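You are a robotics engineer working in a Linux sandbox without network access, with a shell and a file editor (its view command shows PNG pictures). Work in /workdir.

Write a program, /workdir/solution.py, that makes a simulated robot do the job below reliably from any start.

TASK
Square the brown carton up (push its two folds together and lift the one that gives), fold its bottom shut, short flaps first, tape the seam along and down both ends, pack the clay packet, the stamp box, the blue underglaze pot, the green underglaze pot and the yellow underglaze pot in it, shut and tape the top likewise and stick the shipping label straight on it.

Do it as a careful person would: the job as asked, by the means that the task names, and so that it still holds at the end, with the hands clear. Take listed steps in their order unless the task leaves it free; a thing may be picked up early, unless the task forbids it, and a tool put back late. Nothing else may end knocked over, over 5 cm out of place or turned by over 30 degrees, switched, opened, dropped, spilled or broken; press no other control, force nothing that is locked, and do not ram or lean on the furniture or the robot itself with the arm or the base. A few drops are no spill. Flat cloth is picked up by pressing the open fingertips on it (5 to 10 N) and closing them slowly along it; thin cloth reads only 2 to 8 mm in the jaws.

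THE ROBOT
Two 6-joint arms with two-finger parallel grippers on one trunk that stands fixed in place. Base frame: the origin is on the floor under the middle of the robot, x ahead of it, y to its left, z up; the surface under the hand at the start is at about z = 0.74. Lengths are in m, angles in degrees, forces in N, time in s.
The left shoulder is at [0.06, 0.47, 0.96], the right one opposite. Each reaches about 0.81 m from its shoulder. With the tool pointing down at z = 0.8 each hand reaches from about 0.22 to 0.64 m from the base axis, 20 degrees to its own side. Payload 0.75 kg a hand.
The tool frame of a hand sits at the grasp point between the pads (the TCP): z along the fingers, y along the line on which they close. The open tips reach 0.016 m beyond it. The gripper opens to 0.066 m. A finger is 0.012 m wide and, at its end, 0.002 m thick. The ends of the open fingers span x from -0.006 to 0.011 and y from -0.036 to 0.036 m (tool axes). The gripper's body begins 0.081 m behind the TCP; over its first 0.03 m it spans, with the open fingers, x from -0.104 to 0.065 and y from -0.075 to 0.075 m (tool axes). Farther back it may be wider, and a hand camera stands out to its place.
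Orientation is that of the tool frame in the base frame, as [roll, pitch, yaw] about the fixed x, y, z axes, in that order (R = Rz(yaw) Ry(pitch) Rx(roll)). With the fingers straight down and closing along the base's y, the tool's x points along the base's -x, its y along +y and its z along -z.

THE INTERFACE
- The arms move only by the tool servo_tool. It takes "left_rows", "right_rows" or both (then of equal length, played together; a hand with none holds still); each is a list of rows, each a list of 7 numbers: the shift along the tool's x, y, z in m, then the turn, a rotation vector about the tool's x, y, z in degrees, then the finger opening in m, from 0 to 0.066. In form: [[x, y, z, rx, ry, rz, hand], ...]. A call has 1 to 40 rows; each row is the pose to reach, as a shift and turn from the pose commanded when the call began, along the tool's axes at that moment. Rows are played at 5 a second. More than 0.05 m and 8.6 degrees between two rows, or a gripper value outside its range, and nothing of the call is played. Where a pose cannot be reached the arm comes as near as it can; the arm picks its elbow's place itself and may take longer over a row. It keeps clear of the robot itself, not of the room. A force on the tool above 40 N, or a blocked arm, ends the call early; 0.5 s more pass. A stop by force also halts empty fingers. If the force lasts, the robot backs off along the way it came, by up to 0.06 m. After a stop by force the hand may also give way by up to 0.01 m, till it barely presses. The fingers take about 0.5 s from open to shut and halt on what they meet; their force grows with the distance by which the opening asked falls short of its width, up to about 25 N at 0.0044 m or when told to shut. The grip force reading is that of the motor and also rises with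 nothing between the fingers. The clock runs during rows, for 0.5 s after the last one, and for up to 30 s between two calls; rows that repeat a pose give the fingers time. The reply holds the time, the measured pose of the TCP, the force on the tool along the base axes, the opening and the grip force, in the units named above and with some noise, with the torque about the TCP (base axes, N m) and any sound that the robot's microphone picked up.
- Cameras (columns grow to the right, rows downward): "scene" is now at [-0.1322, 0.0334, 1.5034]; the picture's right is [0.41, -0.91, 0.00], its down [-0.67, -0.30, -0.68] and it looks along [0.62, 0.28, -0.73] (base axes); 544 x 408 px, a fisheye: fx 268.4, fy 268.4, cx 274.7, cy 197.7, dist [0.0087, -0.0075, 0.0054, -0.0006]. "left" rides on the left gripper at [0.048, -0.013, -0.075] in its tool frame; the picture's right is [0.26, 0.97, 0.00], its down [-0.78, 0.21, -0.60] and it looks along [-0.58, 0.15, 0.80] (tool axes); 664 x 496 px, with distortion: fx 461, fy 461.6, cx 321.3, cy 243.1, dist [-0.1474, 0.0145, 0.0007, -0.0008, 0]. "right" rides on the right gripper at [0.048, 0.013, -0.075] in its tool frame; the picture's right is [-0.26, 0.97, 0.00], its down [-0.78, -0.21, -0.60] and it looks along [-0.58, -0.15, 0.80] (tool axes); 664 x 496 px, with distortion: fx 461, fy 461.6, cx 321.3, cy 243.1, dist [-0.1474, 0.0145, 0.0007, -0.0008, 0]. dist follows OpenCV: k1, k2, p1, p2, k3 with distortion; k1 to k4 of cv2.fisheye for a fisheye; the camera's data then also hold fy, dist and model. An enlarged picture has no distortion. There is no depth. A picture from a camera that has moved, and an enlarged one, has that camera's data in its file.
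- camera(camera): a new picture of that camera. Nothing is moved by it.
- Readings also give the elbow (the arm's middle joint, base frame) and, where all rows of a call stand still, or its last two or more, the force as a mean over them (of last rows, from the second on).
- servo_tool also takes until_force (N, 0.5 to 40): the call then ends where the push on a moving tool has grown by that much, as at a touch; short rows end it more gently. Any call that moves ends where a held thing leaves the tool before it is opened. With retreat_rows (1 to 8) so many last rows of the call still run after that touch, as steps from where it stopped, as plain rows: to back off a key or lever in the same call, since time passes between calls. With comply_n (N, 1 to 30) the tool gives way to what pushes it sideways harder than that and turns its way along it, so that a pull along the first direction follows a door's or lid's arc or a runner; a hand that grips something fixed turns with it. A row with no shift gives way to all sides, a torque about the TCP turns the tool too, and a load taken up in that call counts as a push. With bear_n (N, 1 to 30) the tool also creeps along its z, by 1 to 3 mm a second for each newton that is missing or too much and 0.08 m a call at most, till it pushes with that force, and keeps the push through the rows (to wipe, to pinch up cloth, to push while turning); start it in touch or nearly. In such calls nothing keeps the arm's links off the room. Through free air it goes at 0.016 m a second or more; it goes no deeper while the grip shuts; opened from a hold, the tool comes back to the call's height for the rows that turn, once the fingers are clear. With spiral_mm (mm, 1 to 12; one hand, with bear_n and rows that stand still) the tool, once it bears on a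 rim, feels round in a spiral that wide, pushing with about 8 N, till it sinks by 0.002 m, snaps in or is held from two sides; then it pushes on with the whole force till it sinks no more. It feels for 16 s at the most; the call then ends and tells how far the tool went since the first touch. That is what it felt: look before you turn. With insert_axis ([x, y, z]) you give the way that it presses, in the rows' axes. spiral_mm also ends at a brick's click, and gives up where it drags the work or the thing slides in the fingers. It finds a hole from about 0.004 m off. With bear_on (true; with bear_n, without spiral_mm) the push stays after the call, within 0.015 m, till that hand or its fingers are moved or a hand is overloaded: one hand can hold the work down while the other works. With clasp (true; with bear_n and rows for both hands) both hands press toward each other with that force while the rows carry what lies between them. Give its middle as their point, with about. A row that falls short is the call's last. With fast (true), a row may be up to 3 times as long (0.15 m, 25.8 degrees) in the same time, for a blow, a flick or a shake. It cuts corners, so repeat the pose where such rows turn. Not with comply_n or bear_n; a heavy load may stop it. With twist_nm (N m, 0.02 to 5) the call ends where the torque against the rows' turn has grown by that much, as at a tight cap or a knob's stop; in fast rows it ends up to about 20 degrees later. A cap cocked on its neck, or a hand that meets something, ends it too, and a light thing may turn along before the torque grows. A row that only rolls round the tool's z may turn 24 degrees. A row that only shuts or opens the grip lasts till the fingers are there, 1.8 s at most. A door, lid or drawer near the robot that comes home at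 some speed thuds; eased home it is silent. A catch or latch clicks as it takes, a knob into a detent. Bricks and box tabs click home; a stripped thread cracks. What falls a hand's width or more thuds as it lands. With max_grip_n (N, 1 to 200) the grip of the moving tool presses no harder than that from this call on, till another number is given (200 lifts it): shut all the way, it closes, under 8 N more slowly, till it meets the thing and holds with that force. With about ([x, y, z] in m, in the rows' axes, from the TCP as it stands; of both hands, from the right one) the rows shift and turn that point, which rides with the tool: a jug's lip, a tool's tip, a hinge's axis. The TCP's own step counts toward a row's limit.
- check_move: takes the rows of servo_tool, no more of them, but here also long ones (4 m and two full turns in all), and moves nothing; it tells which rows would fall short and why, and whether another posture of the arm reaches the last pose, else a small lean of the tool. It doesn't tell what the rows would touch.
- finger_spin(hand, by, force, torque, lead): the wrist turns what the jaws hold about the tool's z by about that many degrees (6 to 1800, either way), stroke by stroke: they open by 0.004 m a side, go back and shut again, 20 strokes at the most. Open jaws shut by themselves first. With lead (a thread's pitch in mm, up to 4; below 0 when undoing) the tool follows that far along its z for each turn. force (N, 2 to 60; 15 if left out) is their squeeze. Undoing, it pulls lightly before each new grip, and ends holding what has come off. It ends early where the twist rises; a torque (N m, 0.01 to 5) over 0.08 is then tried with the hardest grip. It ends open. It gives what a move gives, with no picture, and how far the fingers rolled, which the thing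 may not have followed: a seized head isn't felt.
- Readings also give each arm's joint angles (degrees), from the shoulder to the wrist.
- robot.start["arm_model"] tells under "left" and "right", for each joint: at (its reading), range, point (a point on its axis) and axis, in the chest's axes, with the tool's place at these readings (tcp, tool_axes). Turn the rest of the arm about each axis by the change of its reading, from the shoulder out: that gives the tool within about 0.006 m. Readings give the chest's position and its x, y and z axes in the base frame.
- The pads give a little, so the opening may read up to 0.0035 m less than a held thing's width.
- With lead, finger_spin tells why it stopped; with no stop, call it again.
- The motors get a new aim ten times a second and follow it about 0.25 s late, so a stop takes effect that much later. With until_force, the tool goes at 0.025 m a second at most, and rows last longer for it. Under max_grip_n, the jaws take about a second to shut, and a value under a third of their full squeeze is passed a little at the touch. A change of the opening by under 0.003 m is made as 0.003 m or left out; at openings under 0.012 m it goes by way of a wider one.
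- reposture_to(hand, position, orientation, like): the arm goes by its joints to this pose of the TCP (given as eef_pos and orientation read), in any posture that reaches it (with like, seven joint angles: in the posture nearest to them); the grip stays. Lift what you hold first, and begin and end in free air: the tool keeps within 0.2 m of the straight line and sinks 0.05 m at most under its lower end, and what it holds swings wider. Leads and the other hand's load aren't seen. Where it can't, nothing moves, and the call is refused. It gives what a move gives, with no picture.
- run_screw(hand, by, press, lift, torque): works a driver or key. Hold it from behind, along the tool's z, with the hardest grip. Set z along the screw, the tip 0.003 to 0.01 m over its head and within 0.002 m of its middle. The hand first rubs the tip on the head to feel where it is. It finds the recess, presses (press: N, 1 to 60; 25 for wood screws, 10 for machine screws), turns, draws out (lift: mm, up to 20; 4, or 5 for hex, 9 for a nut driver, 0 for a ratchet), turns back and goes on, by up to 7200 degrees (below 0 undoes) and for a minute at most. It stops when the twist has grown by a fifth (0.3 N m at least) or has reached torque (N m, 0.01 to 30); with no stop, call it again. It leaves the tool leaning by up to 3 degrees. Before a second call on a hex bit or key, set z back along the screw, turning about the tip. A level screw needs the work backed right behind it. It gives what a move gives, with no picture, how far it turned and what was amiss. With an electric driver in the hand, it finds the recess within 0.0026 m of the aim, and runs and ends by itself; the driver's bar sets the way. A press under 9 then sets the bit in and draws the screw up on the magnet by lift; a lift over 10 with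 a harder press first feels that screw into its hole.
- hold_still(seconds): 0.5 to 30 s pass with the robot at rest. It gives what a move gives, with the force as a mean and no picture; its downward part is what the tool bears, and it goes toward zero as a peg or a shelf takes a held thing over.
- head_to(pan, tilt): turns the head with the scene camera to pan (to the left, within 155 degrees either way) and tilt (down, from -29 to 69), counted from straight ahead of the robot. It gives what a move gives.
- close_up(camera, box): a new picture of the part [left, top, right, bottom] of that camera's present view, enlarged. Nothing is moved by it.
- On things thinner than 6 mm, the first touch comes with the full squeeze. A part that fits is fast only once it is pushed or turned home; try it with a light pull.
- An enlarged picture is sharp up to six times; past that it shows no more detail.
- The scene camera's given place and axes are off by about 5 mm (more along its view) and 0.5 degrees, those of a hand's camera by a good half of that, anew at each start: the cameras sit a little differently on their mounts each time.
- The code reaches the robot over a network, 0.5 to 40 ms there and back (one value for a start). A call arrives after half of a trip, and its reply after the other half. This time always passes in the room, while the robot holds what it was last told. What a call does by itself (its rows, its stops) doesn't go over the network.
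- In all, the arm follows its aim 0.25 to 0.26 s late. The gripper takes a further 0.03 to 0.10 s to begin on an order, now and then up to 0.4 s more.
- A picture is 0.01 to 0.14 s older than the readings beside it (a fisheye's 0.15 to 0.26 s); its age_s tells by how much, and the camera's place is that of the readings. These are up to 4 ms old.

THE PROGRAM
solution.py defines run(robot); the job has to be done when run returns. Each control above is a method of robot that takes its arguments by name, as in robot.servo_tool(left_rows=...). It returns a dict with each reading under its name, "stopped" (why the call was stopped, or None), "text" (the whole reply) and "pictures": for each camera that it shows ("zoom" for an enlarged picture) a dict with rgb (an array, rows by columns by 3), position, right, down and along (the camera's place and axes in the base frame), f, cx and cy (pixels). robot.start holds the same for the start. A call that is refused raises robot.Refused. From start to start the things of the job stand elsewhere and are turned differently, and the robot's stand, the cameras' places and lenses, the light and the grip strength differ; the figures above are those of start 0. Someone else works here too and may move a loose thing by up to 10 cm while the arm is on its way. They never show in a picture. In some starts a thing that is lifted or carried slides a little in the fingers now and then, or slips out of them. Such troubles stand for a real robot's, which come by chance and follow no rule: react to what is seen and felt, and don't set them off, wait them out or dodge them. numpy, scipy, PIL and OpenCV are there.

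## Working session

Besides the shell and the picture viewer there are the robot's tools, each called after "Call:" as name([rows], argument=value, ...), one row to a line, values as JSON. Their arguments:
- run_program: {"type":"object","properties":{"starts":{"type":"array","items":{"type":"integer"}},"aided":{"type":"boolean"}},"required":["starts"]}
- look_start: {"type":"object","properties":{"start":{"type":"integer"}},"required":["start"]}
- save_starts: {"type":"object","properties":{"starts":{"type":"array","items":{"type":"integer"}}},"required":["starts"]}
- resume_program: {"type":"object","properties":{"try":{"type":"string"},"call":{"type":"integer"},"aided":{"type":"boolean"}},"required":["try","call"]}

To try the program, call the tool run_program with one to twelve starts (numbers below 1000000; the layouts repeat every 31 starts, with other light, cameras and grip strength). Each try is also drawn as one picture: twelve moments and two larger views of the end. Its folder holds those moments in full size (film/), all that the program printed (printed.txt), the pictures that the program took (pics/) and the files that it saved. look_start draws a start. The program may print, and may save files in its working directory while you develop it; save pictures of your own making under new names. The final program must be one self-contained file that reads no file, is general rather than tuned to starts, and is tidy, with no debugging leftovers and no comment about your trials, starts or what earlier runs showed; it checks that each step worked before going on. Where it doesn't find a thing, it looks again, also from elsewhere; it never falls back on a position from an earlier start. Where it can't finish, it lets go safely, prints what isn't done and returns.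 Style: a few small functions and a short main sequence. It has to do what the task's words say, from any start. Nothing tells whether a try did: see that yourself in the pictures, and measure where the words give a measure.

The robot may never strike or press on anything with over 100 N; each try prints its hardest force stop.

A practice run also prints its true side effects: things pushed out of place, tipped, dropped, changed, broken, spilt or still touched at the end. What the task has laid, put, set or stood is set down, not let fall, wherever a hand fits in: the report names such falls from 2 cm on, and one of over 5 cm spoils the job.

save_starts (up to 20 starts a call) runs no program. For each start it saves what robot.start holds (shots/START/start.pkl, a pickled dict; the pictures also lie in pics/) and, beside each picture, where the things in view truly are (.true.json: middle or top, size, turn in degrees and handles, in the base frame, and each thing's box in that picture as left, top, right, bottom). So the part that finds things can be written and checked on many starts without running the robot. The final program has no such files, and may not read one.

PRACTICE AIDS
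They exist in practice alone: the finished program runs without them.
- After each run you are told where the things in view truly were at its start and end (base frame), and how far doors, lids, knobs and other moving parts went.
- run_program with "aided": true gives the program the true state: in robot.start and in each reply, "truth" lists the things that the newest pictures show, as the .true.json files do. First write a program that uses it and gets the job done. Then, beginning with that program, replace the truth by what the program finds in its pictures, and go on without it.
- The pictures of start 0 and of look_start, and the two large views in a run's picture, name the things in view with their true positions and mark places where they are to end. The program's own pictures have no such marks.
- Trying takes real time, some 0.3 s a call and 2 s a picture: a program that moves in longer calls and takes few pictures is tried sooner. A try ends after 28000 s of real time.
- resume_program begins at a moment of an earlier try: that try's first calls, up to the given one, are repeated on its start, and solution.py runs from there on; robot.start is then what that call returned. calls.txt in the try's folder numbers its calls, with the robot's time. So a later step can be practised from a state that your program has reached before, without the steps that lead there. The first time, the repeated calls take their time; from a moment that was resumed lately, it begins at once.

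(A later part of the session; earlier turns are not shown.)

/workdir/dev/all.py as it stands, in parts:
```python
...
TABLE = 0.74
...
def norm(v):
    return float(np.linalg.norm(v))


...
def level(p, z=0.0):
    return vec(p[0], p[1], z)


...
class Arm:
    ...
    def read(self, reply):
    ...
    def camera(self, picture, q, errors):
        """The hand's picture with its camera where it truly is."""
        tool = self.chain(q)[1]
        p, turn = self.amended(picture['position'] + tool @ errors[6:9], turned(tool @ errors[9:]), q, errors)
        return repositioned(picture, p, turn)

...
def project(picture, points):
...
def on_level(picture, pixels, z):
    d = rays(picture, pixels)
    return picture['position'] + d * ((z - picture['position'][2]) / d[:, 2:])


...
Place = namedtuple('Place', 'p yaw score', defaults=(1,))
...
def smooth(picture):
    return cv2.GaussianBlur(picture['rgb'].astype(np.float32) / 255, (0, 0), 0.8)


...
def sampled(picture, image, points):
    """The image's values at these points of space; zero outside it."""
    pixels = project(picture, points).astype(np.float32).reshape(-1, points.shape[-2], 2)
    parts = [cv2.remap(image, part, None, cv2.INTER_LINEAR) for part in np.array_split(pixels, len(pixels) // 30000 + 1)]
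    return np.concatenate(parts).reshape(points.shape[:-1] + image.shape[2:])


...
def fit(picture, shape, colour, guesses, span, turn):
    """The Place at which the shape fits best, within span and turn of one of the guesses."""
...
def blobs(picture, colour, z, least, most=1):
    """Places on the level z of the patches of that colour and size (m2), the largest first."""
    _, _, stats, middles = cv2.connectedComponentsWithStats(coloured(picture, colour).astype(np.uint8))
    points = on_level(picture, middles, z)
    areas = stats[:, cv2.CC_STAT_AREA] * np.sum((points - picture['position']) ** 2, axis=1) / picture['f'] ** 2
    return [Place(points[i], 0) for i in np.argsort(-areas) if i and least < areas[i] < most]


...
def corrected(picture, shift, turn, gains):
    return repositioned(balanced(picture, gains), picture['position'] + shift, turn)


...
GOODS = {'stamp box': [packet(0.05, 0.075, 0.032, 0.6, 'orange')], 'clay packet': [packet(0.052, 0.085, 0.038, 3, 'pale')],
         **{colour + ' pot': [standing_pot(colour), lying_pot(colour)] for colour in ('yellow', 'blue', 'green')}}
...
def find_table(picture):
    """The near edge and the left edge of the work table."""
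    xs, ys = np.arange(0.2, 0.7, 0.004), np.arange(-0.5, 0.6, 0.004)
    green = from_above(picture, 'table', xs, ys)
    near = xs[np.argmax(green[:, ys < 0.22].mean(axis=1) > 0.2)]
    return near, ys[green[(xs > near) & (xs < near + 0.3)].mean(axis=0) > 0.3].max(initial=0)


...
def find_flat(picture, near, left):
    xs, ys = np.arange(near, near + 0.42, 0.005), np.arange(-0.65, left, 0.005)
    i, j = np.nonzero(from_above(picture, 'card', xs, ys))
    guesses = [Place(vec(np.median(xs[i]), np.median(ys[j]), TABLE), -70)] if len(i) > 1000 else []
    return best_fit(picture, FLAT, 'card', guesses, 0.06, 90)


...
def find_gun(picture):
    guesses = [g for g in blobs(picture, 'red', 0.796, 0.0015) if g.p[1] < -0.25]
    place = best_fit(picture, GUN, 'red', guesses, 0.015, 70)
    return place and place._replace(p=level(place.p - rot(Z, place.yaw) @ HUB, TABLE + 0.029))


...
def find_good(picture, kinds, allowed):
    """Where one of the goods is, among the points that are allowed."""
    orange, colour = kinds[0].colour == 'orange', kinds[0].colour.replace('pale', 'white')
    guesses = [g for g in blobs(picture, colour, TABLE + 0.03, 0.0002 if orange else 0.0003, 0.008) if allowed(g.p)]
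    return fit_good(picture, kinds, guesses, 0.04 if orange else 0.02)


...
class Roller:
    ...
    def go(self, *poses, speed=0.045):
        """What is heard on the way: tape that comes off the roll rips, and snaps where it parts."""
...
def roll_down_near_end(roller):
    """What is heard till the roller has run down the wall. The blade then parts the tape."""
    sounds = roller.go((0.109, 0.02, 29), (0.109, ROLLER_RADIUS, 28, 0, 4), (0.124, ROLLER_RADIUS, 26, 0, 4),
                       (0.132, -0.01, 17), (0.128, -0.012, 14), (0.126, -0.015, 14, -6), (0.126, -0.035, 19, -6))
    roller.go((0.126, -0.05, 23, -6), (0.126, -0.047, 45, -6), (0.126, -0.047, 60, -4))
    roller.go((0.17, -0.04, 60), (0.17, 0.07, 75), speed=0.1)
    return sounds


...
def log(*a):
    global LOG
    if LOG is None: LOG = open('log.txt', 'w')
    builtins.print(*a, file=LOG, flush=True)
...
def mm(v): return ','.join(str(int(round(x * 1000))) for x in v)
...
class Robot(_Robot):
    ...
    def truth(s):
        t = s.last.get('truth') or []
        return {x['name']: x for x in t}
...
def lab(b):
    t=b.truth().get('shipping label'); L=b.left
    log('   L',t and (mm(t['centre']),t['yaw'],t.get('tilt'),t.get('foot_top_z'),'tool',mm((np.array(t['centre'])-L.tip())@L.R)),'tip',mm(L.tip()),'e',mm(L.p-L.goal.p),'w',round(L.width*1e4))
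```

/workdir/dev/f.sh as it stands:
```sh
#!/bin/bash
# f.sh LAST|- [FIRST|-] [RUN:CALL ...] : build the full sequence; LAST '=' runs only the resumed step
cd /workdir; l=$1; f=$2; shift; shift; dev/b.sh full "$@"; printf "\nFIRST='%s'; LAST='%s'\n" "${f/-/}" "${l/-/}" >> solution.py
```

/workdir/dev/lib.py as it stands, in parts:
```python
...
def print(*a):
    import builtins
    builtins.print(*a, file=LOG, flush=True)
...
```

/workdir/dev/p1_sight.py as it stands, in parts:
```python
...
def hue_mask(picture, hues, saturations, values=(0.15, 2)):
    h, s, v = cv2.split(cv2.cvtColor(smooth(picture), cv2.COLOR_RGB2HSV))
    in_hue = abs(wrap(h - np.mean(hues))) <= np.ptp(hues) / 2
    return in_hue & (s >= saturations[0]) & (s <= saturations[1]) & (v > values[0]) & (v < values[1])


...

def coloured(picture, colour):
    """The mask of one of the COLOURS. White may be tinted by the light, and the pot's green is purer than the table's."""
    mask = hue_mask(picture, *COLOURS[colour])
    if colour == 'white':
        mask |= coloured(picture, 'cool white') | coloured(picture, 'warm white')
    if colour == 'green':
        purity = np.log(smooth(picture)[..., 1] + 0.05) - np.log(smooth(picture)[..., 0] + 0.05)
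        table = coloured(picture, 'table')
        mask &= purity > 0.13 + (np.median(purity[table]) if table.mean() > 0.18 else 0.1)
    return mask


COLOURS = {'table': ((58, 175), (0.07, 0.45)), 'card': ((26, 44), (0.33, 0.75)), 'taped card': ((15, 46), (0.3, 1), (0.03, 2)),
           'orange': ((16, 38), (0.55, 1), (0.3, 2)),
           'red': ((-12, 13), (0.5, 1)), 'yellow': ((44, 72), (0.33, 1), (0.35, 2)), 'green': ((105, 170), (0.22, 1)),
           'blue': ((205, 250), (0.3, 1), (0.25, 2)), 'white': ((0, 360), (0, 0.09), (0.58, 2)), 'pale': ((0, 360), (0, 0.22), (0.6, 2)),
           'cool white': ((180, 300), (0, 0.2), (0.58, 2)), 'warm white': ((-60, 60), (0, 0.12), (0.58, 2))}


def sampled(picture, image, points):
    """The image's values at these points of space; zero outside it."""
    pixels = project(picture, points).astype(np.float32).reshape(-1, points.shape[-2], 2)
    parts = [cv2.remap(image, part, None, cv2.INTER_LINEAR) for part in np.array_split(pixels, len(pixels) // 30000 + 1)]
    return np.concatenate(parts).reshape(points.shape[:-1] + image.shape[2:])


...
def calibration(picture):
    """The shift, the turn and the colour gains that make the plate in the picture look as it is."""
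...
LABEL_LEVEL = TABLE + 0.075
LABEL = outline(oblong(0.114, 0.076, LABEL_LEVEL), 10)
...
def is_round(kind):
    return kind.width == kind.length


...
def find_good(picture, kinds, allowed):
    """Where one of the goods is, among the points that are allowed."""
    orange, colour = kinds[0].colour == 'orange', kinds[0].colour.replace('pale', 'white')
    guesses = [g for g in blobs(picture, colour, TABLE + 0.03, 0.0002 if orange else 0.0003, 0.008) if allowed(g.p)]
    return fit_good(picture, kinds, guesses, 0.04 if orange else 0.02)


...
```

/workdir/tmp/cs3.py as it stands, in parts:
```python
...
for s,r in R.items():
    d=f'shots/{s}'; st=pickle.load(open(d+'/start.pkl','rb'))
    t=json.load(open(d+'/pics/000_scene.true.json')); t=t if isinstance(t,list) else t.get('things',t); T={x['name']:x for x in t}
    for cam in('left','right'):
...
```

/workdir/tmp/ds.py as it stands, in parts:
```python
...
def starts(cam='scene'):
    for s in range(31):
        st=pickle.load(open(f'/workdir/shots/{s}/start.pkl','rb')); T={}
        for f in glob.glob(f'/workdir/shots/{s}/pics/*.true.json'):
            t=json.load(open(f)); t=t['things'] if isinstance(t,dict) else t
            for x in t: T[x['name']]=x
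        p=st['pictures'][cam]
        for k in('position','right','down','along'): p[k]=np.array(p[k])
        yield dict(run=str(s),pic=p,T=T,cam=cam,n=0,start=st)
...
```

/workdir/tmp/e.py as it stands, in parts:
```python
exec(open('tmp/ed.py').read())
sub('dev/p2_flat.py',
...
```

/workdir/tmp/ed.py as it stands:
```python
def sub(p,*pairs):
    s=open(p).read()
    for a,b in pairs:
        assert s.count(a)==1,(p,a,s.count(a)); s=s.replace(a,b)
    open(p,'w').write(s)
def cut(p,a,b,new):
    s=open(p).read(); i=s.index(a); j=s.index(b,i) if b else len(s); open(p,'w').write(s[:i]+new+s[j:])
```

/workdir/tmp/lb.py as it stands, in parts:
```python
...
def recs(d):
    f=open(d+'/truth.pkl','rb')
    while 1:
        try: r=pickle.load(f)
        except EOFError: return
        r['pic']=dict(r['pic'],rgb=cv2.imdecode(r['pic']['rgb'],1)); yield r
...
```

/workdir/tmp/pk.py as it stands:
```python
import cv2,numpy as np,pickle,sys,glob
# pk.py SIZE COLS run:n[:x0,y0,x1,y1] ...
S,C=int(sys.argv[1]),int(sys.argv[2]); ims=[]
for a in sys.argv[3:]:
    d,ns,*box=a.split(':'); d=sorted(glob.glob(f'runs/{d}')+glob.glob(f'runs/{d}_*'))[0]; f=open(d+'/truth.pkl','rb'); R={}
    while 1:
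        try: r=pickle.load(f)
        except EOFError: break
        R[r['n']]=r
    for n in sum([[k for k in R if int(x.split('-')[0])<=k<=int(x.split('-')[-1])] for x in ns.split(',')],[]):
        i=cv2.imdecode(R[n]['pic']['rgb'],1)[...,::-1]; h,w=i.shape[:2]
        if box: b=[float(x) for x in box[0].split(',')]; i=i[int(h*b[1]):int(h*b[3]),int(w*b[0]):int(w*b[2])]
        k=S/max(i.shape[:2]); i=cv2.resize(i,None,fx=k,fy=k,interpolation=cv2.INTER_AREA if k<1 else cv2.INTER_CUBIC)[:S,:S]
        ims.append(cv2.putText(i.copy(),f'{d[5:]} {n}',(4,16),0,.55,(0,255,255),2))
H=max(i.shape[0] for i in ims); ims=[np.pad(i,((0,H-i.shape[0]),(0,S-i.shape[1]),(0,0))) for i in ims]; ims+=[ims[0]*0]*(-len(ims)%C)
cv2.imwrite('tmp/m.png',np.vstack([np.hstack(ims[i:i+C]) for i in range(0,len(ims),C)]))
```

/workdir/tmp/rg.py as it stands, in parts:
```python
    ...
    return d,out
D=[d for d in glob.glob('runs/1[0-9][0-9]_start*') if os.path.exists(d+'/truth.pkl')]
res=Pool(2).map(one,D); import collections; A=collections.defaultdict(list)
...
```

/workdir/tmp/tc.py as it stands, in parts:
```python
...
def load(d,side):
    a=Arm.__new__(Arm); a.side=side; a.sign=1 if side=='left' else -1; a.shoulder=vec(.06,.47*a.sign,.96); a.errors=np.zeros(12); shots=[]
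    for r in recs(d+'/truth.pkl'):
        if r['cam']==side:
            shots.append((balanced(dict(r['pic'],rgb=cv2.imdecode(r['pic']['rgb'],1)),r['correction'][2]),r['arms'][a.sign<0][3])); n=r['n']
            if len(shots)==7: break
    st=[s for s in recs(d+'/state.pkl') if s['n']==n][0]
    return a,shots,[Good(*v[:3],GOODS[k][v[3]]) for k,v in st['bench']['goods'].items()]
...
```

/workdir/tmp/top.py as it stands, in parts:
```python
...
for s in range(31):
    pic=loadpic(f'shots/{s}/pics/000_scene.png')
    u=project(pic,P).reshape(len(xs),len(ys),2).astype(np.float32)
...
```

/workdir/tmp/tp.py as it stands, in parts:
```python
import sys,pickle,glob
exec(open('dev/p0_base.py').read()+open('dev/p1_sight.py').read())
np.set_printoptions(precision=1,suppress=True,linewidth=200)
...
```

```bash
cd /workdir; cat > tmp/ne.py <<'E'
import glob,re,sys
# per strip: true roller along at the stages of the near end, and the result
rows=[]
for f in sorted(sum([glob.glob(f'runs/{r}_start*/log.txt') for r in sys.argv[1:]],[])):
    L=open(f).read().split('\n'); cur={}; top=0
    for l in L:
        if l.startswith('## flip'): top=1
        m=re.match(r'(\S+ \S+) pv (\S+) (\S+) true (\S+) be (\S+) ln (\S+) f (\S+)',l)
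        if m: cur[m[1]]=m
        m=re.match(r'\d+ seen (\S+) miss (\S+)',l)
        if m: cur['seen']=m[1]; cur['miss']=m[2]
        if l.strip().startswith('shows') and '132,-10 17' in cur:
            w=l.split()[-1]; g=lambda k:cur[k][4] if k in cur else '-'
            bad=min(map(int,w.split(',')))<9
            rows.append((int(g('132,-10 17').split(',')[0]),f"{'BAD' if bad else 'ok '} {f[5:-8]} {'TB'[1-top]} seen {cur['seen']} | {g('112,22 30')} | {g('124,12 26,0,4')} | {g('132,-10 17')} f{cur['132,-10 17'][7]} | {g('128,-12 14')} | {g('126,-15 14,-6')} | {g('126,-35 19,-6')} | {g('126,-50 23,-6')} w{w}")); cur={}
print(len(rows))
import numpy as np
z=[int(r[1].split('|')[4].strip().split(',')[2]) for r in rows]
for k in np.argsort(z)[::-1][:26]: print(rows[k][1])
print('...')
for k in np.argsort(z)[::-1][26::9]: print(rows[k][1])
E
python3 tmp/ne.py 13? 14? 12?
```

```text
190
BAD 142_start131 B seen 111,-7,22 | 114,-17,15 | 124,-6,9 | 127,-7,10 f-7,-4,1 | 127,-8,9 | 99,-2,10 | 91,-2,8 | 87,0,9 w2,1,1,1
BAD 132_start86 T seen 100,13,22 | 104,4,28 | 136,8,0 | 136,10,-2 f-6,-3,-1 | 133,14,0 | 119,13,2 | 116,13,4 | 118,13,4 w17,3,2,2
BAD 149_start130 T seen 109,7,22 | 108,4,29 | 128,9,2 | 130,12,0 f-5,-4,-3 | 126,12,-1 | 120,10,4 | 116,9,7 | 116,9,6 w14,2,1,1
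BAD 149_start130 T seen 113,7,22 | 112,6,31 | 129,8,3 | 131,12,1 f-5,-4,-2 | 127,12,-1 | 119,11,6 | 93,15,10 | 82,12,11 w14,1,0,1
ok  138_start118 T seen 100,14,22 | 106,3,29 | 139,9,1 | 139,13,-2 f-6,-4,-2 | 135,13,-2 | 127,12,-6 | 126,9,-22 | 125,6,-39 w19,18,19,19
BAD 149_start130 T seen 109,9,22 | 109,5,28 | 128,9,2 | 127,11,-1 f-5,-4,-2 | 127,12,-2 | 117,8,6 | 93,14,10 | 82,12,12 w14,1,0,1
ok  142_start136 T seen 96,11,22 | 104,5,27 | 139,10,1 | 138,12,-4 f-4,-4,-2 | 134,12,-3 | 128,12,-3 | 129,12,-25 | 129,9,-41 w15,14,15,15
ok  132_start75 T seen 101,13,22 | 104,3,28 | 134,7,-1 | 135,11,-2 f-6,-4,-2 | 132,10,-3 | 124,11,-7 | 124,9,-25 | 125,5,-46 w19,19,19,18
BAD 149_start130 T seen 108,7,22 | 107,5,29 | 128,8,1 | 129,11,-1 f-5,-4,-2 | 128,12,-3 | 123,12,4 | 119,8,5 | 118,10,6 w13,2,0,1
ok  125_start12 T seen 79,4,22 | 86,-8,24 | 136,-1,-5 | 134,1,-4 f-5,-4,-2 | 128,1,-4 | 129,2,-6 | 127,-9,-33 | 128,-13,-48 w14,14,13,13
ok  138_start120 T seen 104,9,22 | 107,0,25 | 134,3,-2 | 134,8,-6 f-6,-5,-2 | 130,7,-5 | 127,5,-7 | 126,5,-26 | 127,5,-42 w17,16,16,16
ok  134_start99 T seen 104,11,22 | 105,4,26 | 133,10,-1 | 133,13,-5 f-5,-4,-3 | 129,12,-6 | 125,14,-3 | 126,12,-29 | 126,13,-49 w18,17,17,17
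ok  131_start43 T seen 99,5,22 | 110,2,27 | 140,3,-2 | 142,8,-5 f-5,-3,-1 | 137,7,-6 | 130,9,-6 | 131,7,-25 | 131,7,-42 w13,14,13,14
ok  134_start101 T seen 107,8,22 | 106,3,27 | 130,7,-2 | 129,8,-4 f-7,-4,-2 | 127,11,-7 | 124,10,-9 | 124,9,-25 | 123,7,-42 w16,16,15,15
ok  134_start96 T seen 102,11,22 | 106,1,27 | 136,7,-4 | 135,8,-6 f-6,-4,-2 | 132,10,-7 | 127,11,-9 | 127,6,-28 | 127,3,-44 w18,17,17,17
ok  130_start26 T seen 95,9,22 | 102,4,23 | 137,7,0 | 138,8,-4 f-7,-4,-2 | 134,9,-7 | 127,10,-8 | 126,10,-25 | 127,9,-41 w18,18,17,17
ok  128_start17 T seen 102,10,22 | 105,3,26 | 136,8,-2 | 135,13,-6 f-5,-3,-2 | 129,10,-7 | 126,12,-5 | 126,9,-25 | 127,5,-43 w13,14,13,13
ok  134_start104 T seen 105,8,22 | 108,2,26 | 133,5,-3 | 135,11,-7 f-6,-5,-2 | 131,10,-7 | 126,7,-9 | 126,7,-27 | 125,3,-43 w13,14,14,13
ok  132_start27 T seen 103,9,22 | 109,0,24 | 136,6,-2 | 137,8,-5 f-6,-4,-2 | 133,9,-7 | 128,10,-8 | 128,6,-27 | 128,7,-44 w20,20,20,20
ok  132_start86 T seen 95,10,22 | 101,-2,28 | 139,2,-3 | 139,3,-4 f-6,-3,-2 | 137,5,-7 | 122,4,-9 | 122,1,-26 | 122,0,-42 w17,17,17,17
ok  134_start93 B seen 90,6,22 | 100,-5,26 | 141,-4,-5 | 139,-3,-5 f-6,-4,-4 | 135,-2,-7 | 124,-2,-10 | 124,-2,-24 | 124,-5,-40 w17,16,16,16
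ok  132_start86 B seen 104,5,22 | 104,-3,22 | 131,0,-5 | 132,4,-6 f-6,-4,-3 | 128,6,-7 | 124,4,-9 | 124,4,-29 | 124,3,-46 w17,17,17,16
ok  149_start1089 T seen 98,10,22 | 107,-1,24 | 141,3,-5 | 142,6,-8 f-6,-5,-2 | 136,6,-8 | 126,7,-12 | 127,5,-30 | 125,3,-44 w12,12,12,12
ok  142_start132 T seen 108,9,22 | 106,2,24 | 127,4,-3 | 128,10,-7 f-6,-3,-1 | 127,8,-8 | 126,9,-8 | 125,3,-30 | 124,-6,-51 w17,17,17,17
ok  149_start1099 T seen 112,6,22 | 111,1,24 | 128,4,-2 | 132,5,-9 f-5,-6,-3 | 126,5,-8 | 125,5,-10 | 124,3,-29 | 124,-3,-50 w17,17,17,17
ok  149_start1105 T seen 97,11,22 | 104,3,26 | 136,5,-3 | 137,9,-7 f-5,-3,-2 | 133,10,-8 | 126,11,-8 | 126,7,-28 | 126,7,-41 w14,14,14,14
...
ok  142_start135 T seen 113,12,22 | 111,1,23 | 126,6,-3 | 129,9,-9 f-8,-5,-2 | 126,6,-8 | 126,4,-15 | 124,-2,-39 | 123,-7,-59 w18,17,17,17
ok  134_start102 T seen 105,12,22 | 105,5,25 | 134,10,-3 | 132,12,-7 f-7,-3,-3 | 128,12,-9 | 125,12,-10 | 125,11,-31 | 125,10,-50 w17,18,17,17
BAD 142_start129 B seen 98,2,22 | 105,-1,26 | 135,0,-5 | 129,1,-10 f-4,-4,-4 | 130,1,-9 | 117,-3,-11 | 118,-4,-30 | 118,-5,-46 w18,13,3,3
BAD 142_start129 B seen 93,9,22 | 102,0,25 | 137,0,-5 | 139,4,-9 f-7,-5,-4 | 134,4,-10 | 123,3,-14 | 122,4,-28 | 123,5,-45 w18,11,1,1
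ok  132_start74 B seen 96,2,22 | 105,-5,22 | 138,-2,-6 | 139,-1,-10 f-6,-4,-4 | 135,1,-10 | 127,0,-14 | 127,1,-30 | 127,0,-45 w20,18,18,17
ok  125_start16 B seen 113,3,22 | 120,-6,21 | 137,-1,-5 | 138,-2,-12 f-7,-4,-4 | 134,-1,-11 | 128,3,-15 | 128,0,-33 | 128,0,-50 w17,16,16,15
ok  131_start41 B seen 91,8,22 | 104,-3,22 | 140,0,-5 | 140,2,-10 f-5,-4,-4 | 137,5,-12 | 125,5,-12 | 126,3,-29 | 126,4,-43 w17,16,16,16
ok  149_start130 B seen 101,6,22 | 109,1,24 | 137,1,-7 | 138,4,-9 f-6,-4,-4 | 136,4,-12 | 126,5,-15 | 126,6,-31 | 127,10,-48 w15,15,14,14
ok  131_start53 T seen 103,11,22 | 104,4,18 | 130,8,-6 | 130,7,-12 f-6,-5,-2 | 129,10,-12 | 127,2,-26 | 127,-10,-51 | 125,-7,-63 w15,15,14,14
ok  132_start78 T seen 109,5,22 | 110,-3,19 | 133,1,-10 | 131,4,-13 f-7,-5,-2 | 129,7,-13 | 126,0,-21 | 125,-15,-47 | 124,-15,-61 w17,16,16,16
ok  138_start118 B seen 100,0,22 | 105,-10,21 | 138,-5,-10 | 137,-6,-13 f-7,-3,-3 | 133,-3,-14 | 125,-4,-18 | 125,-4,-36 | 126,-5,-52 w18,18,18,17
ok  138_start124 T seen 106,4,22 | 109,-5,20 | 135,0,-8 | 134,3,-11 f-5,-4,-2 | 130,4,-14 | 127,1,-18 | 127,-5,-43 | 127,-7,-60 w15,15,16,15
ok  138_start128 B seen 105,1,22 | 109,-6,17 | 133,-3,-11 | 133,0,-15 f-8,-5,-4 | 128,1,-15 | 124,-2,-22 | 122,-9,-39 | 123,-14,-57 w23,22,22,22
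ok  132_start27 B seen 104,2,22 | 109,-5,20 | 136,-3,-9 | 136,-1,-14 f-6,-4,-3 | 132,2,-16 | 126,0,-16 | 128,1,-36 | 126,0,-47 w21,21,20,20
ok  149_start133 B seen 110,5,22 | 114,-4,16 | 137,1,-14 | 135,4,-14 f-6,-4,-3 | 130,3,-17 | 128,3,-23 | 128,2,-42 | 128,-1,-57 w16,16,15,15
ok  131_start36 B seen 96,0,22 | 104,-8,19 | 138,-8,-11 | 138,-5,-15 f-7,-5,-4 | 133,-5,-18 | 125,-1,-20 | 126,-2,-38 | 125,-5,-50 w18,18,18,17
ok  149_start1021 B seen 113,-4,22 | 111,-7,11 | 128,-4,-11 | 126,-1,-17 f-6,-4,-3 | 125,0,-19 | 122,-8,-28 | 121,-23,-50 | 122,-23,-65 w17,16,15,15
ok  125_start3 T seen 94,6,22 | 100,-3,11 | 133,3,-16 | 132,7,-18 f-8,-5,-3 | 128,7,-21 | 127,6,-29 | 127,2,-51 | 126,-2,-65 w21,20,20,21
ok  142_start134 B seen 114,-8,22 | 114,-14,10 | 133,-9,-15 | 129,-9,-25 f-6,-4,-3 | 127,-6,-27 | 125,-19,-45 | 126,-24,-64 | 124,-26,-77 w21,21,20,20
```

```bash
cd /workdir; for r in 142_start129 149_start1021; do echo == $r; grep -B22 -E "shows .* (18,11,1,1|18,13,3,3|13,13,13,4)$" runs/$r/log.txt | grep -v "patch\|score" | cut -c1-150; done
```

```text
== 142_start129
110,24 50 pv 7 0 true 104,-2,27 be 49 ln 6 f 1,0,-2 l:115,-5,-60
112,22 30 pv 7 0 true 102,0,25 be 29 ln 11 f -1,-1,-3 l:115,-5,-60
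234 seen 93,9,22 miss 6,0,-4
109,20 29 pv 6 0 true 115,3,20 be 28 ln 11 f -6,-5,-5 l:115,-5,-60
109,12 28,0,4 pv 7 0 true 128,4,1 be 28 ln 12 f -1,-2,-2 l:115,-5,-60
124,12 26,0,4 pv 7 0 true 137,0,-5 be 26 ln 10 f -6,-5,-4 l:115,-5,-60
132,-10 17 pv 7 0 true 139,4,-9 be 16 ln 11 f -7,-5,-4 l:115,-5,-60
128,-12 14 pv 7 0 true 134,4,-10 be 12 ln 10 f -1,-1,-3 l:115,-5,-60
   ! 242 persist>seal>tape>roll_tape>roll_down_near_end>go>gets_through heard: rip
126,-15 14,-6 pv 6 1 true 123,3,-14 be 12 ln 9 f 10,4,-6 l:105,-27,-58
126,-35 19,-6 pv 7 0 true 122,4,-28 be 16 ln 10 f 12,5,-5 l:106,-27,-60
126,-50 23,-6 pv 7 1 true 123,5,-45 be 20 ln 10 f 13,5,-6 l:106,-27,-60
126,-47 45,-6 pv 6 3 true 121,0,-46 be 44 ln 6 f 10,5,-4 l:104,-29,-60
   ! 246 persist>seal>tape>roll_tape>roll_down_near_end>go>gets_through heard: snap
126,-47 60,-4 pv 5 3 true 129,0,-49 be 60 ln 0 f 3,0,-6 l:104,-29,-60
170,-40 60 pv 6 3 true 189,-3,-43 be 61 ln 1 f -6,-5,-6 l:104,-29,-60
170,70 75 pv 5 3 true 191,-1,63 be 77 ln -1 f 2,0,-7 l:104,-29,-60
   strip True
   back 6,9,0 9
261 box 404,-108,927 143 skew -3 err 3,1 -1,-1 97,97,90,91 fb=90 rb=96
   shows 25,24,23,21,18,15,11,10,11,12 18,11,1,1
--
110,24 50 pv 3 0 true 104,-2,27 be 49 ln 8 f 0,0,-2
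112,22 30 pv 3 0 true 105,-1,26 be 28 ln 13 f 1,1,-1
307 seen 98,2,22 miss 3,0,-4
109,20 29 pv 3 0 true 112,2,24 be 27 ln 12 f -5,-5,-6 l:113,-8,-60
109,12 28,0,4 pv 3 0 true 124,3,5 be 27 ln 13 f 0,0,-2 l:113,-8,-60
124,12 26,0,4 pv 3 0 true 135,0,-5 be 26 ln 12 f -4,-4,-4 l:113,-8,-60
132,-10 17 pv 3 1 true 129,1,-10 be 15 ln 12 f -4,-4,-4 l:113,-8,-60
128,-12 14 pv 3 1 true 130,1,-9 be 13 ln 12 f 2,1,-2 l:113,-8,-60
   ! 315 persist>seal>tape>roll_tape>roll_down_near_end>go>gets_through heard: rip
126,-15 14,-6 pv 2 1 true 117,-3,-11 be 12 ln 11 f 10,2,-7 l:100,-36,-60
126,-35 19,-6 pv 2 1 true 118,-4,-30 be 17 ln 10 f 11,3,-6 l:99,-37,-60
126,-50 23,-6 pv 1 2 true 118,-5,-46 be 21 ln 10 f 11,2,-7 l:99,-37,-60
126,-47 45,-6 pv 1 4 true 119,-7,-51 be 45 ln 6 f 9,3,-5 l:99,-37,-60
   ! 319 persist>seal>tape>roll_tape>roll_down_near_end>go>gets_through heard: snap
126,-47 60,-4 pv 0 4 true 128,-9,-53 be 61 ln 0 f 4,0,-6 l:99,-37,-60
170,-40 60 pv 1 4 true 187,-10,-48 be 62 ln 1 f -5,-4,-5 l:99,-37,-60
170,70 75 pv 2 3 true 185,-4,59 be 76 ln 2 f 1,1,-7 l:99,-37,-60
   strip True
   back 11,6,0 13
334 box 405,-129,927 151 skew -2 err 3,0 0,1 97,88,97,85 fb=90 lb=93 rb=96
   shows 26,25,24,23,22,20,18,16,14,13 18,13,3,3
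== 149_start1021
110,24 50 pv 6 0 true 111,7,23 be 50 ln 4 f -1,0,-2 l:110,5,-57
112,22 30 pv 6 0 true 111,8,22 be 29 ln 8 f -5,-4,-3 l:110,5,-57
485 seen 103,13,22 miss -7,0,-3
109,20 29 pv 6 0 true 116,14,20 be 28 ln 8 f -4,-4,-3
109,12 28,0,4 pv 6 0 true 125,14,-3 be 29 ln 9 f -2,-2,-3
124,12 26,0,4 pv 7 0 true 138,14,-5 be 27 ln 8 f -5,-4,-2
132,-10 17 pv 7 0 true 137,18,-8 be 15 ln 9 f -6,-3,-2
128,-12 14 pv 6 0 true 134,16,-12 be 13 ln 8 f -5,-3,-2
   ! 493 persist>seal>tape>roll_tape>roll_down_near_end>go>gets_through heard: rip
126,-15 14,-6 pv 5 2 true 125,10,-18 be 14 ln 6 f 9,4,-8
126,-35 19,-6 pv 2 4 true 124,-1,-39 be 20 ln 3 f 9,4,-8
126,-50 23,-6 pv 0 5 true 123,-9,-56 be 24 ln 1 f 8,4,-7
   ! 496 persist>seal>tape>roll_tape>roll_down_near_end>go>gets_through heard: snap
126,-47 45,-6 pv -1 7 true 128,-10,-54 be 48 ln -2 f 8,4,-7
126,-47 60,-4 pv -1 6 true 135,-8,-51 be 62 ln -7 f 4,0,-6
170,-40 60 pv 0 6 true 195,-5,-46 be 64 ln -6 f -4,-6,-4
170,70 75 pv 1 6 true 199,-2,61 be 79 ln -6 f 2,1,-7
   strip True
   back 0,-3,0 -3
512 box 387,-110,851 141 skew 0 err -2,0 -1,-2 92,93,85,93 bt=90 rt=91
   shows 27,25,23,20,17,15,14,16,17,18 13,13,13,4
```

```bash
cd /workdir; python3 tmp/pk.py 400 4 142_start129:262,335 149_start1021:513 149_start130:753 142_start129:236,309; python3 - <<'E'
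import cv2;i=cv2.imread('tmp/m.png');print(i.shape)
E
```

```text
(400, 1600, 3)
```

View /workdir/tmp/m.png

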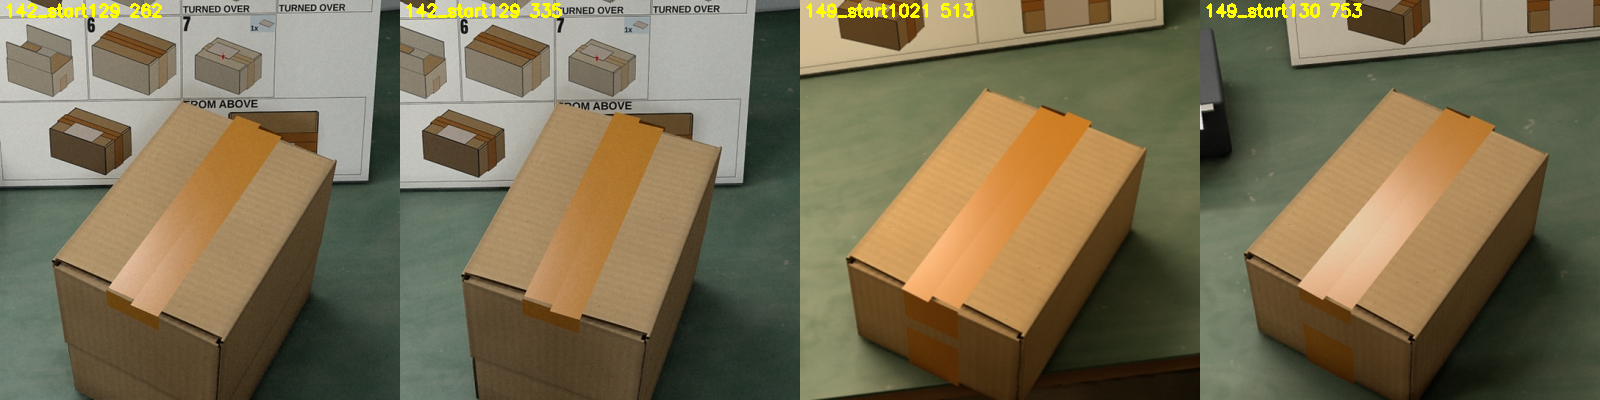

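```bash
cd /workdir; python3 - <<'E'
exec(open('tmp/ed.py').read())
sub('dev/p4_tape.py',
('''(0.132, -0.01, 17), (0.128, -0.012, 14), (0.126, -0.015, 14, -6), (0.126, -0.035, 19, -6))
    roller.go((0.126, -0.05, 23, -6), (0.126, -0.047, 45, -6), (0.126, -0.047, 60, -4))''',
'''(0.132, -0.017, 17), (0.128, -0.02, 14), (0.126, -0.022, 14, -6), (0.126, -0.038, 19, -6))
    roller.go((0.126, -0.053, 23, -6), (0.126, -0.05, 45, -6), (0.126, -0.05, 60, -4))'''))
E
python3 tmp/pk.py 530 3 149_start1094:7,8,11; cat > tmp/yl.py <<'E'
import sys; sys.path[:0]=['dev','tmp']
from all import *
from lb import recs
for r in recs('runs/149_start1094'):
    if r['n'] in(7,8,11) and r['cam']=='zoom':
        p=corrected(r['pic'],*r['correction']); T={x['name']:x for x in r['truth']}; c=np.array(T['yellow underglaze pot']['centre'])
        hsv=cv2.cvtColor(smooth(p),cv2.COLOR_RGB2HSV); sh=GOODS['yellow pot'][0].shape
        print(r['n'],r['correction'][2],sampled(p,hsv,(sh.body+level(c))[None])[0][::4].round(2).tolist()); print([mm(g.p-c) for g in blobs(p,'yellow',TABLE+.03,.00005,.008)], fit(p,sh,'yellow',[Place(c,0)],.01,0))
E
python3 tmp/yl.py
```

```text
7 [0.9502 0.9834 1.0744] [[60.54999923706055, 0.1899999976158142, 1.0], [60.040000915527344, 0.1899999976158142, 1.0], [60.52000045776367, 0.25, 1.0], [60.58000183105469, 0.23000000417232513, 0.9900000095367432], [60.630001068115234, 0.17000000178813934, 0.9900000095367432], [58.400001525878906, 0.3199999928474426, 0.9900000095367432], [56.02000045776367, 0.4099999964237213, 0.9599999785423279], [60.41999816894531, 0.23000000417232513, 1.0]]
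['-8,-2,7'] Place(p=array([0.319 , 0.0083, 0.74  ]), yaw=np.float64(0.0), score=np.float64(0.5057331658899784))
8 [0.9502 0.9834 1.0744] [[61.29999923706055, 0.1899999976158142, 1.0], [59.849998474121094, 0.1899999976158142, 1.0], [60.060001373291016, 0.25999999046325684, 1.0], [60.040000915527344, 0.23000000417232513, 1.0], [60.5099983215332, 0.17000000178813934, 0.9900000095367432], [58.150001525878906, 0.3199999928474426, 0.9800000190734863], [55.79999923706055, 0.4099999964237213, 0.9300000071525574], [60.4900016784668, 0.23000000417232513, 0.9900000095367432]]
['-8,-2,7'] Place(p=array([0.319 , 0.0088, 0.74  ]), yaw=np.float64(0.0), score=np.float64(0.5089493941515685))
11 [0.9499 0.9854 1.0724] [[61.40999984741211, 0.1899999976158142, 1.0], [60.38999938964844, 0.1899999976158142, 1.0], [59.88999938964844, 0.25, 1.0], [60.130001068115234, 0.23000000417232513, 1.0], [63.060001373291016, 0.1599999964237213, 0.949999988079071], [57.54999923706055, 0.3199999928474426, 0.9300000071525574], [57.369998931884766, 0.3400000035762787, 0.9599999785423279], [59.95000076293945, 0.20999999344348907, 0.9900000095367432]]
['-9,-3,7', '195,-457,7'] Place(p=array([0.3182, 0.007 , 0.74  ]), yaw=np.float64(0.0), score=np.float64(0.5114631317555904))
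```

View /workdir/tmp/m.png

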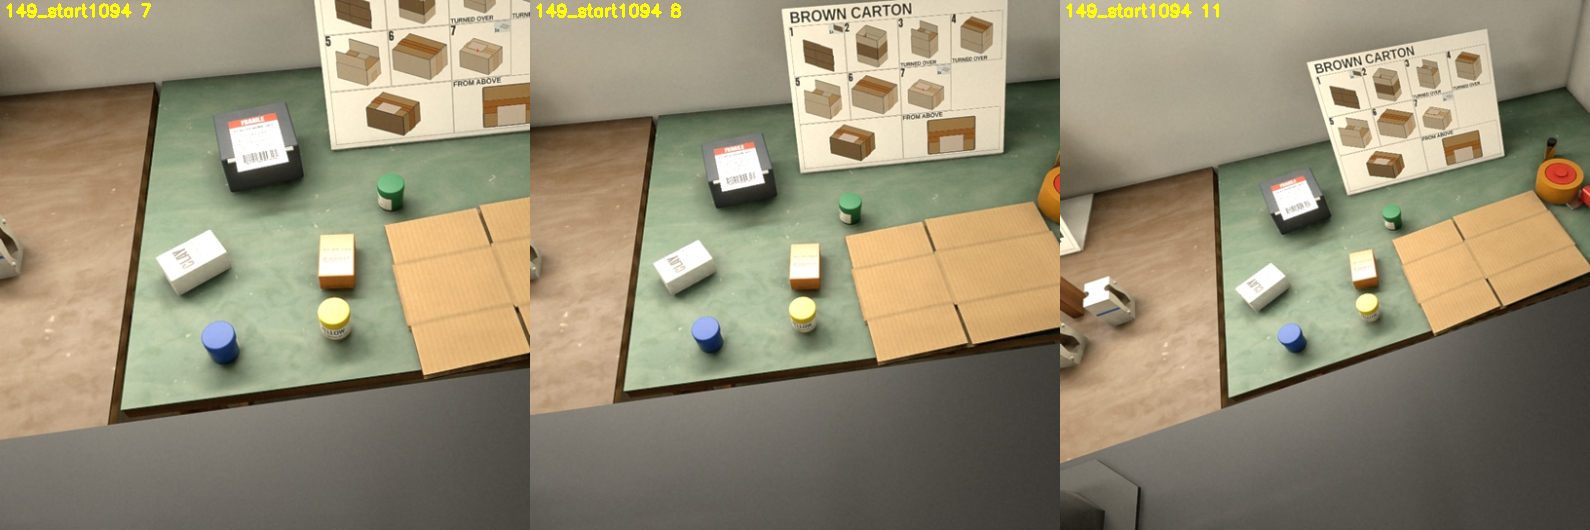

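```bash
cd /workdir; python3 - <<'E'
exec(open('tmp/ed.py').read())
cut('dev/p1_sight.py','def coloured(picture, colour):','def sampled(','''def coloured(picture, colour):
    """The mask of one of the COLOURS. The green of the pot is told from the table's by how much purer it is."""
    mask = np.any([hue_mask(picture, *shade) for shade in COLOURS[colour]], axis=0)
    if colour == 'green':
        purity = np.log(smooth(picture)[..., 1] + 0.05) - np.log(smooth(picture)[..., 0] + 0.05)
        table = coloured(picture, 'table')
        mask &= purity > 0.13 + (np.median(purity[table]) if table.mean() > 0.18 else 0.1)
    return mask


# The shades of each colour as ranges of hue, saturation and value. Glare bleaches yellow, and the light tints white.
COLOURS = {'table': [((58, 175), (0.07, 0.45))],
           'card': [((26, 44), (0.33, 0.75))],
           'taped card': [((15, 46), (0.3, 1), (0.03, 2))],
           'red': [((-12, 13), (0.5, 1))],
           'orange': [((16, 38), (0.55, 1), (0.3, 2))],
           'yellow': [((44, 72), (0.33, 1), (0.35, 2)), ((54, 72), (0.14, 1), (0.9, 2))],
           'green': [((105, 170), (0.22, 1))],
           'blue': [((205, 250), (0.3, 1), (0.25, 2))],
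           'pale': [((0, 360), (0, 0.22), (0.6, 2))],
           'white': [((0, 360), (0, 0.09), (0.58, 2)), ((-60, 60), (0, 0.12), (0.58, 2)), ((180, 300), (0, 0.2), (0.58, 2))]}


''')
E
dev/f.sh - - >/dev/null; python3 tmp/yl.py | grep Place; cat > tmp/cs4.py <<'E'
import sys,pickle,glob,cv2,json,os,numpy as np
sys.path.insert(0,'dev'); from all import *
from multiprocessing import Pool
def one(d):
    st=pickle.load(open(d+'/start.pkl','rb')); raw=st['pictures']['scene']
    t=json.load(open(d+'/pics/000_scene.true.json')); t=t if isinstance(t,list) else t.get('things',t); T={x['name']:x for x in t}
    p=corrected(raw,*calibration(raw)); out={}
    for n,k in GOODS.items():
        x=T.get(n.replace(' pot',' underglaze pot'))
        if not x: continue
        k=k[0]; c=np.array(x['centre']); col=k.colour.replace('pale','white')
        b=[norm((g.p-c)[:2]) for g in blobs(p,col,TABLE+.03,.0002 if col=='orange' else .0003,.008)]
        f=fit(p,k.shape,k.colour,[Place(c,x['yaw'])],.006,0 if is_round(k) else 5)
        out[n]=(round(min(b,default=1),3),round(float(f.score),2),project(p,c)[0])
    x=T.get('shipping label')
    if x:
        c=np.array(x['centre']); b=[norm((g.p-c)[:2]) for g in blobs(p,'white',LABEL_LEVEL,.002,.012)]
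        out['label']=(round(min(b,default=1),3),round(float(fit(p,LABEL,'white',[Place(c,x['yaw']+90)],.006,5).score),2),project(p,c)[0])
    return int(d[6:]),out
R=dict(Pool(2).map(one,glob.glob('shots/*'))); pickle.dump(R,open('tmp/cs4.pkl','wb')); ims=[]
for n in [*GOODS,'label']:
    v=[(r[n][1]-(r[n][0]>(.04 if n[0]=='s' else .025)),s,r[n]) for s,r in R.items() if n in r]; v.sort(key=lambda a:a[0])
    print(n,np.percentile([a[2][1] for a in v],[2,10,50]),[(s,*a[:2]) for _,s,a in v[:10]]); row=[]
    for _,s,a in v[:10]:
        im=cv2.imread(f'shots/{s}/pics/000_scene.png') if 0 else pickle.load(open(f'shots/{s}/start.pkl','rb'))['pictures']['scene']['rgb'][...,::-1]
        row.append(cv2.putText(cv2.resize(cv2.getRectSubPix(np.ascontiguousarray(im),(50,50),tuple(map(float,a[2]))),(150,150),interpolation=cv2.INTER_CUBIC),str(s),(2,14),0,.5,(0,255,255),1))
    ims.append(np.hstack(row))
cv2.imwrite('tmp/m.png',np.vstack(ims))
E
python3 tmp/cs4.py
```

```text
['6,0,7', '129,-11,7'] Place(p=array([0.3192, 0.009 , 0.74  ]), yaw=np.float64(0.0), score=np.float64(0.7364058941602707))
['6,0,7', '129,-9,7'] Place(p=array([0.319, 0.009, 0.74 ]), yaw=np.float64(0.0), score=np.float64(0.7342973142862319))
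['5,-1,7', '126,-11,7', '195,-457,7'] Place(p=array([0.3182, 0.0075, 0.74  ]), yaw=np.float64(0.0), score=np.float64(0.7338926732540131))
stamp box [0.47 0.49 0.54] [(1089, 0.565, 0.45), (1027, 0.046, 0.46), (1094, 0.047, 0.46), (12, 0.043, 0.47), (1032, 0.041, 0.48), (130, 0.042, 0.48), (1114, 0.042, 0.48), (1057, 0.043, 0.49), (9, 0.044, 0.49), (1058, 0.042, 0.49)]
clay packet [0.57 0.6  0.65] [(1026, 0.01, 0.47), (27, 0.004, 0.56), (1019, 0.011, 0.57), (1081, 0.01, 0.57), (130, 0.011, 0.58), (1046, 0.004, 0.59), (1058, 0.013, 0.59), (6, 0.013, 0.59), (1090, 0.005, 0.59), (1030, 0.004, 0.6)]
yellow pot [0.71 0.75 0.79] [(1022, 0.013, 0.64), (1107, 0.003, 0.71), (1117, 0.012, 0.71), (29, 0.003, 0.71), (1021, 0.007, 0.71), (1053, 0.016, 0.71), (1094, 0.004, 0.72), (15, 0.001, 0.73), (1052, 0.007, 0.74), (1114, 0.012, 0.74)]
blue pot [0.63 0.73 0.76] [(1048, 1, 0.3), (1017, 1, 0.36), (25, 0.009, 0.62), (1026, 0.012, 0.63), (3, 0.009, 0.67), (1088, 0.013, 0.67), (1005, 0.014, 0.69), (1044, 0.017, 0.69), (21, 0.013, 0.71), (1013, 0.012, 0.71)]
green pot [0.57 0.65 0.67] [(1097, 1, 0.32), (12, 0.014, 0.37), (1035, 0.011, 0.5), (1004, 0.007, 0.57), (1010, 0.019, 0.61), (1066, 0.007, 0.61), (1008, 0.009, 0.63), (1040, 0.003, 0.64), (21, 0.012, 0.64), (1028, 0.001, 0.64)]
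label [0.34 0.43 0.72] [(133, 0.225, 0.25), (9, 0.225, 0.3), (1010, 0.32, 0.33), (8, 0.259, 0.34), (1094, 0.112, 0.34), (1009, 0.181, 0.35), (1001, 0.225, 0.37), (1017, 0.267, 0.37), (1040, 0.19, 0.38), (1102, 0.131, 0.38)]
```

View /workdir/tmp/m.png

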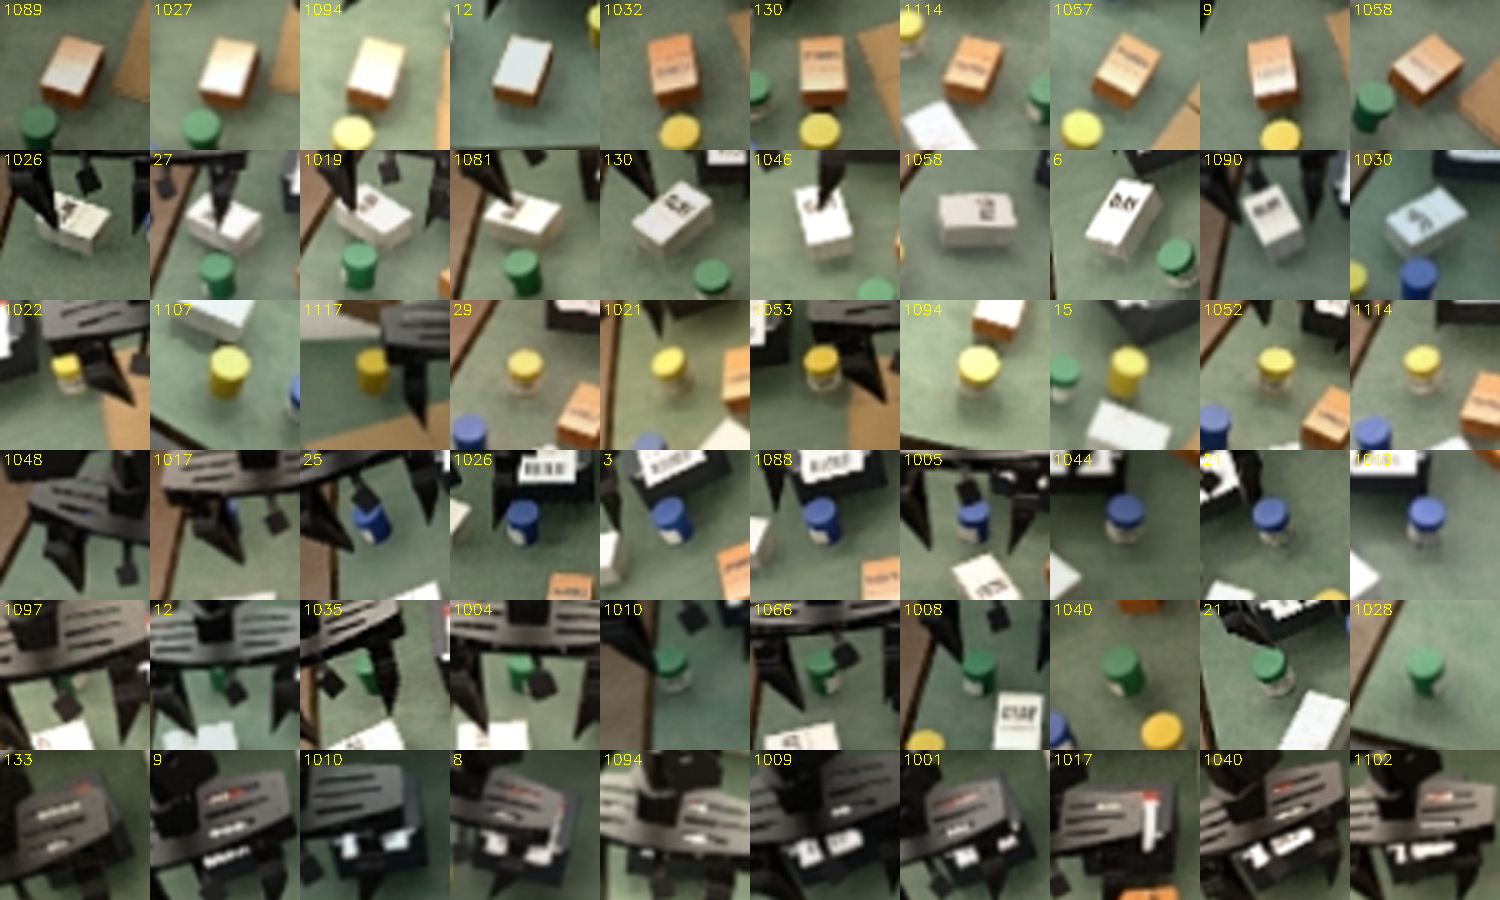

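```bash
cd /workdir; cat > tmp/rg2.py <<'E'
import sys,pickle,glob,cv2,os,numpy as np
sys.path[:0]=['dev','tmp']
from all import *
from lb import recs
from multiprocessing import Pool
def one(d):
    k=0
    for r in recs(d):
        if r['n']>7: return
        if r['cam']=='scene' and k==0: scene=corrected(r['pic'],*calibration(r['pic'])); near,left=find_table(scene)
        if r['cam']!='zoom' or not r['truth']: continue
        k+=1; p=corrected(r['pic'],*r['correction']); T={x['name']:x for x in r['truth']}
        if r['n']==5 and k==2: g=find_gun(p); gs=g and round(g.score,2)
        if r['n']==6 and k==3: g=find_flat(p,near,left); fs=g and round(g.score,2)
        if r['n']==7 and k==4:
            c=np.array(T['stamp box']['centre']); lab=np.array(T['shipping label']['centre'])
            al=lambda q:0.2<q[0]<near+.43 and -.35<q[1]<left and norm((q-lab)[:2])>.07
            _, _, stats, middles = cv2.connectedComponentsWithStats(coloured(p,'orange').astype(np.uint8))
            pts=on_level(p,middles,TABLE+.03); ar=stats[:,4]*np.sum((pts-p['position'])**2,1)/p['f']**2
            i=max((i for i in range(1,len(ar)) if norm(pts[i]-c)<.07),key=lambda i:ar[i])
            E={n:find_good(p,GOODS[n][:1],al) for n in GOODS}
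            return d[5:],round(ar[i]*1e4,1),mm((pts[i]-c)[:2]),gs,fs,{n:e and (round(norm((e.p-T[n.replace(' pot',' underglaze pot')]['centre'])[:2])*1000),round(float(e.score),2)) for n,e in E.items()}
D=[d for d in glob.glob('runs/1[0-9][0-9]_start*') if os.path.exists(d+'/truth.pkl')]
res=[r for r in Pool(2).map(one,D) if r]; print(len(res))
for r in sorted(res,key=lambda r:r[1])[:6]: print(*r[:3],r[5]['stamp box'])
print('gun',sorted(float(r[3]) for r in res)[:5],'flat',sorted(float(r[4]) for r in res)[:5])
for n in GOODS: print(n,sorted((r[5][n][1],r[0]) for r in res)[:3],max(r[5][n][0] for r in res))
E
python3 tmp/rg2.py
```

```text
54
149_start1089 3.8 -26,1 (3, 0.48)
149_start130 5.5 -42,-3 (1, 0.51)
131_start40 5.8 -43,3 (2, 0.51)
132_start78 6.4 -43,-8 (1, 0.51)
126_start6 6.7 -46,-6 (3, 0.52)
142_start140 6.7 -43,-7 (1, 0.52)
gun [0.64, 0.66, 0.67, 0.67, 0.67] flat [0.57, 0.57, 0.57, 0.57, 0.58]
stamp box [(0.41, '149_start1094'), (0.48, '131_start41'), (0.48, '149_start1089')] 20
clay packet [(0.58, '138_start120'), (0.59, '131_start34'), (0.6, '149_start130')] 4
yellow pot [(0.57, '131_start34'), (0.74, '130_start29'), (0.74, '131_start29')] 4
blue pot [(0.65, '131_start34'), (0.71, '131_start52'), (0.71, '134_start104')] 3
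green pot [(0.65, '149_start133'), (0.66, '131_start40'), (0.66, '138_start122')] 3
```

```bash
cd /workdir; sed -i 's/return fit_good(picture, kinds, guesses, 0.04 if orange else 0.02)/return fit_good(picture, kinds, guesses, 0.05 if orange else 0.02)/' dev/p1_sight.py; dev/f.sh - - >/dev/null; time python3 tmp/rg2.py | tail -5; python3 tmp/pk.py 500 1 131_start34:7
```

```text
stamp box [(0.48, '131_start41'), (0.48, '149_start1089'), (0.48, '149_start1094')] 4
clay packet [(0.58, '138_start120'), (0.59, '131_start34'), (0.6, '149_start130')] 4
yellow pot [(0.57, '131_start34'), (0.74, '130_start29'), (0.74, '131_start29')] 4
blue pot [(0.65, '131_start34'), (0.71, '131_start52'), (0.71, '134_start104')] 3
green pot [(0.65, '149_start133'), (0.66, '131_start40'), (0.66, '138_start122')] 3
real	1m37.095s
user	2m54.590s
sys	0m14.374s
```

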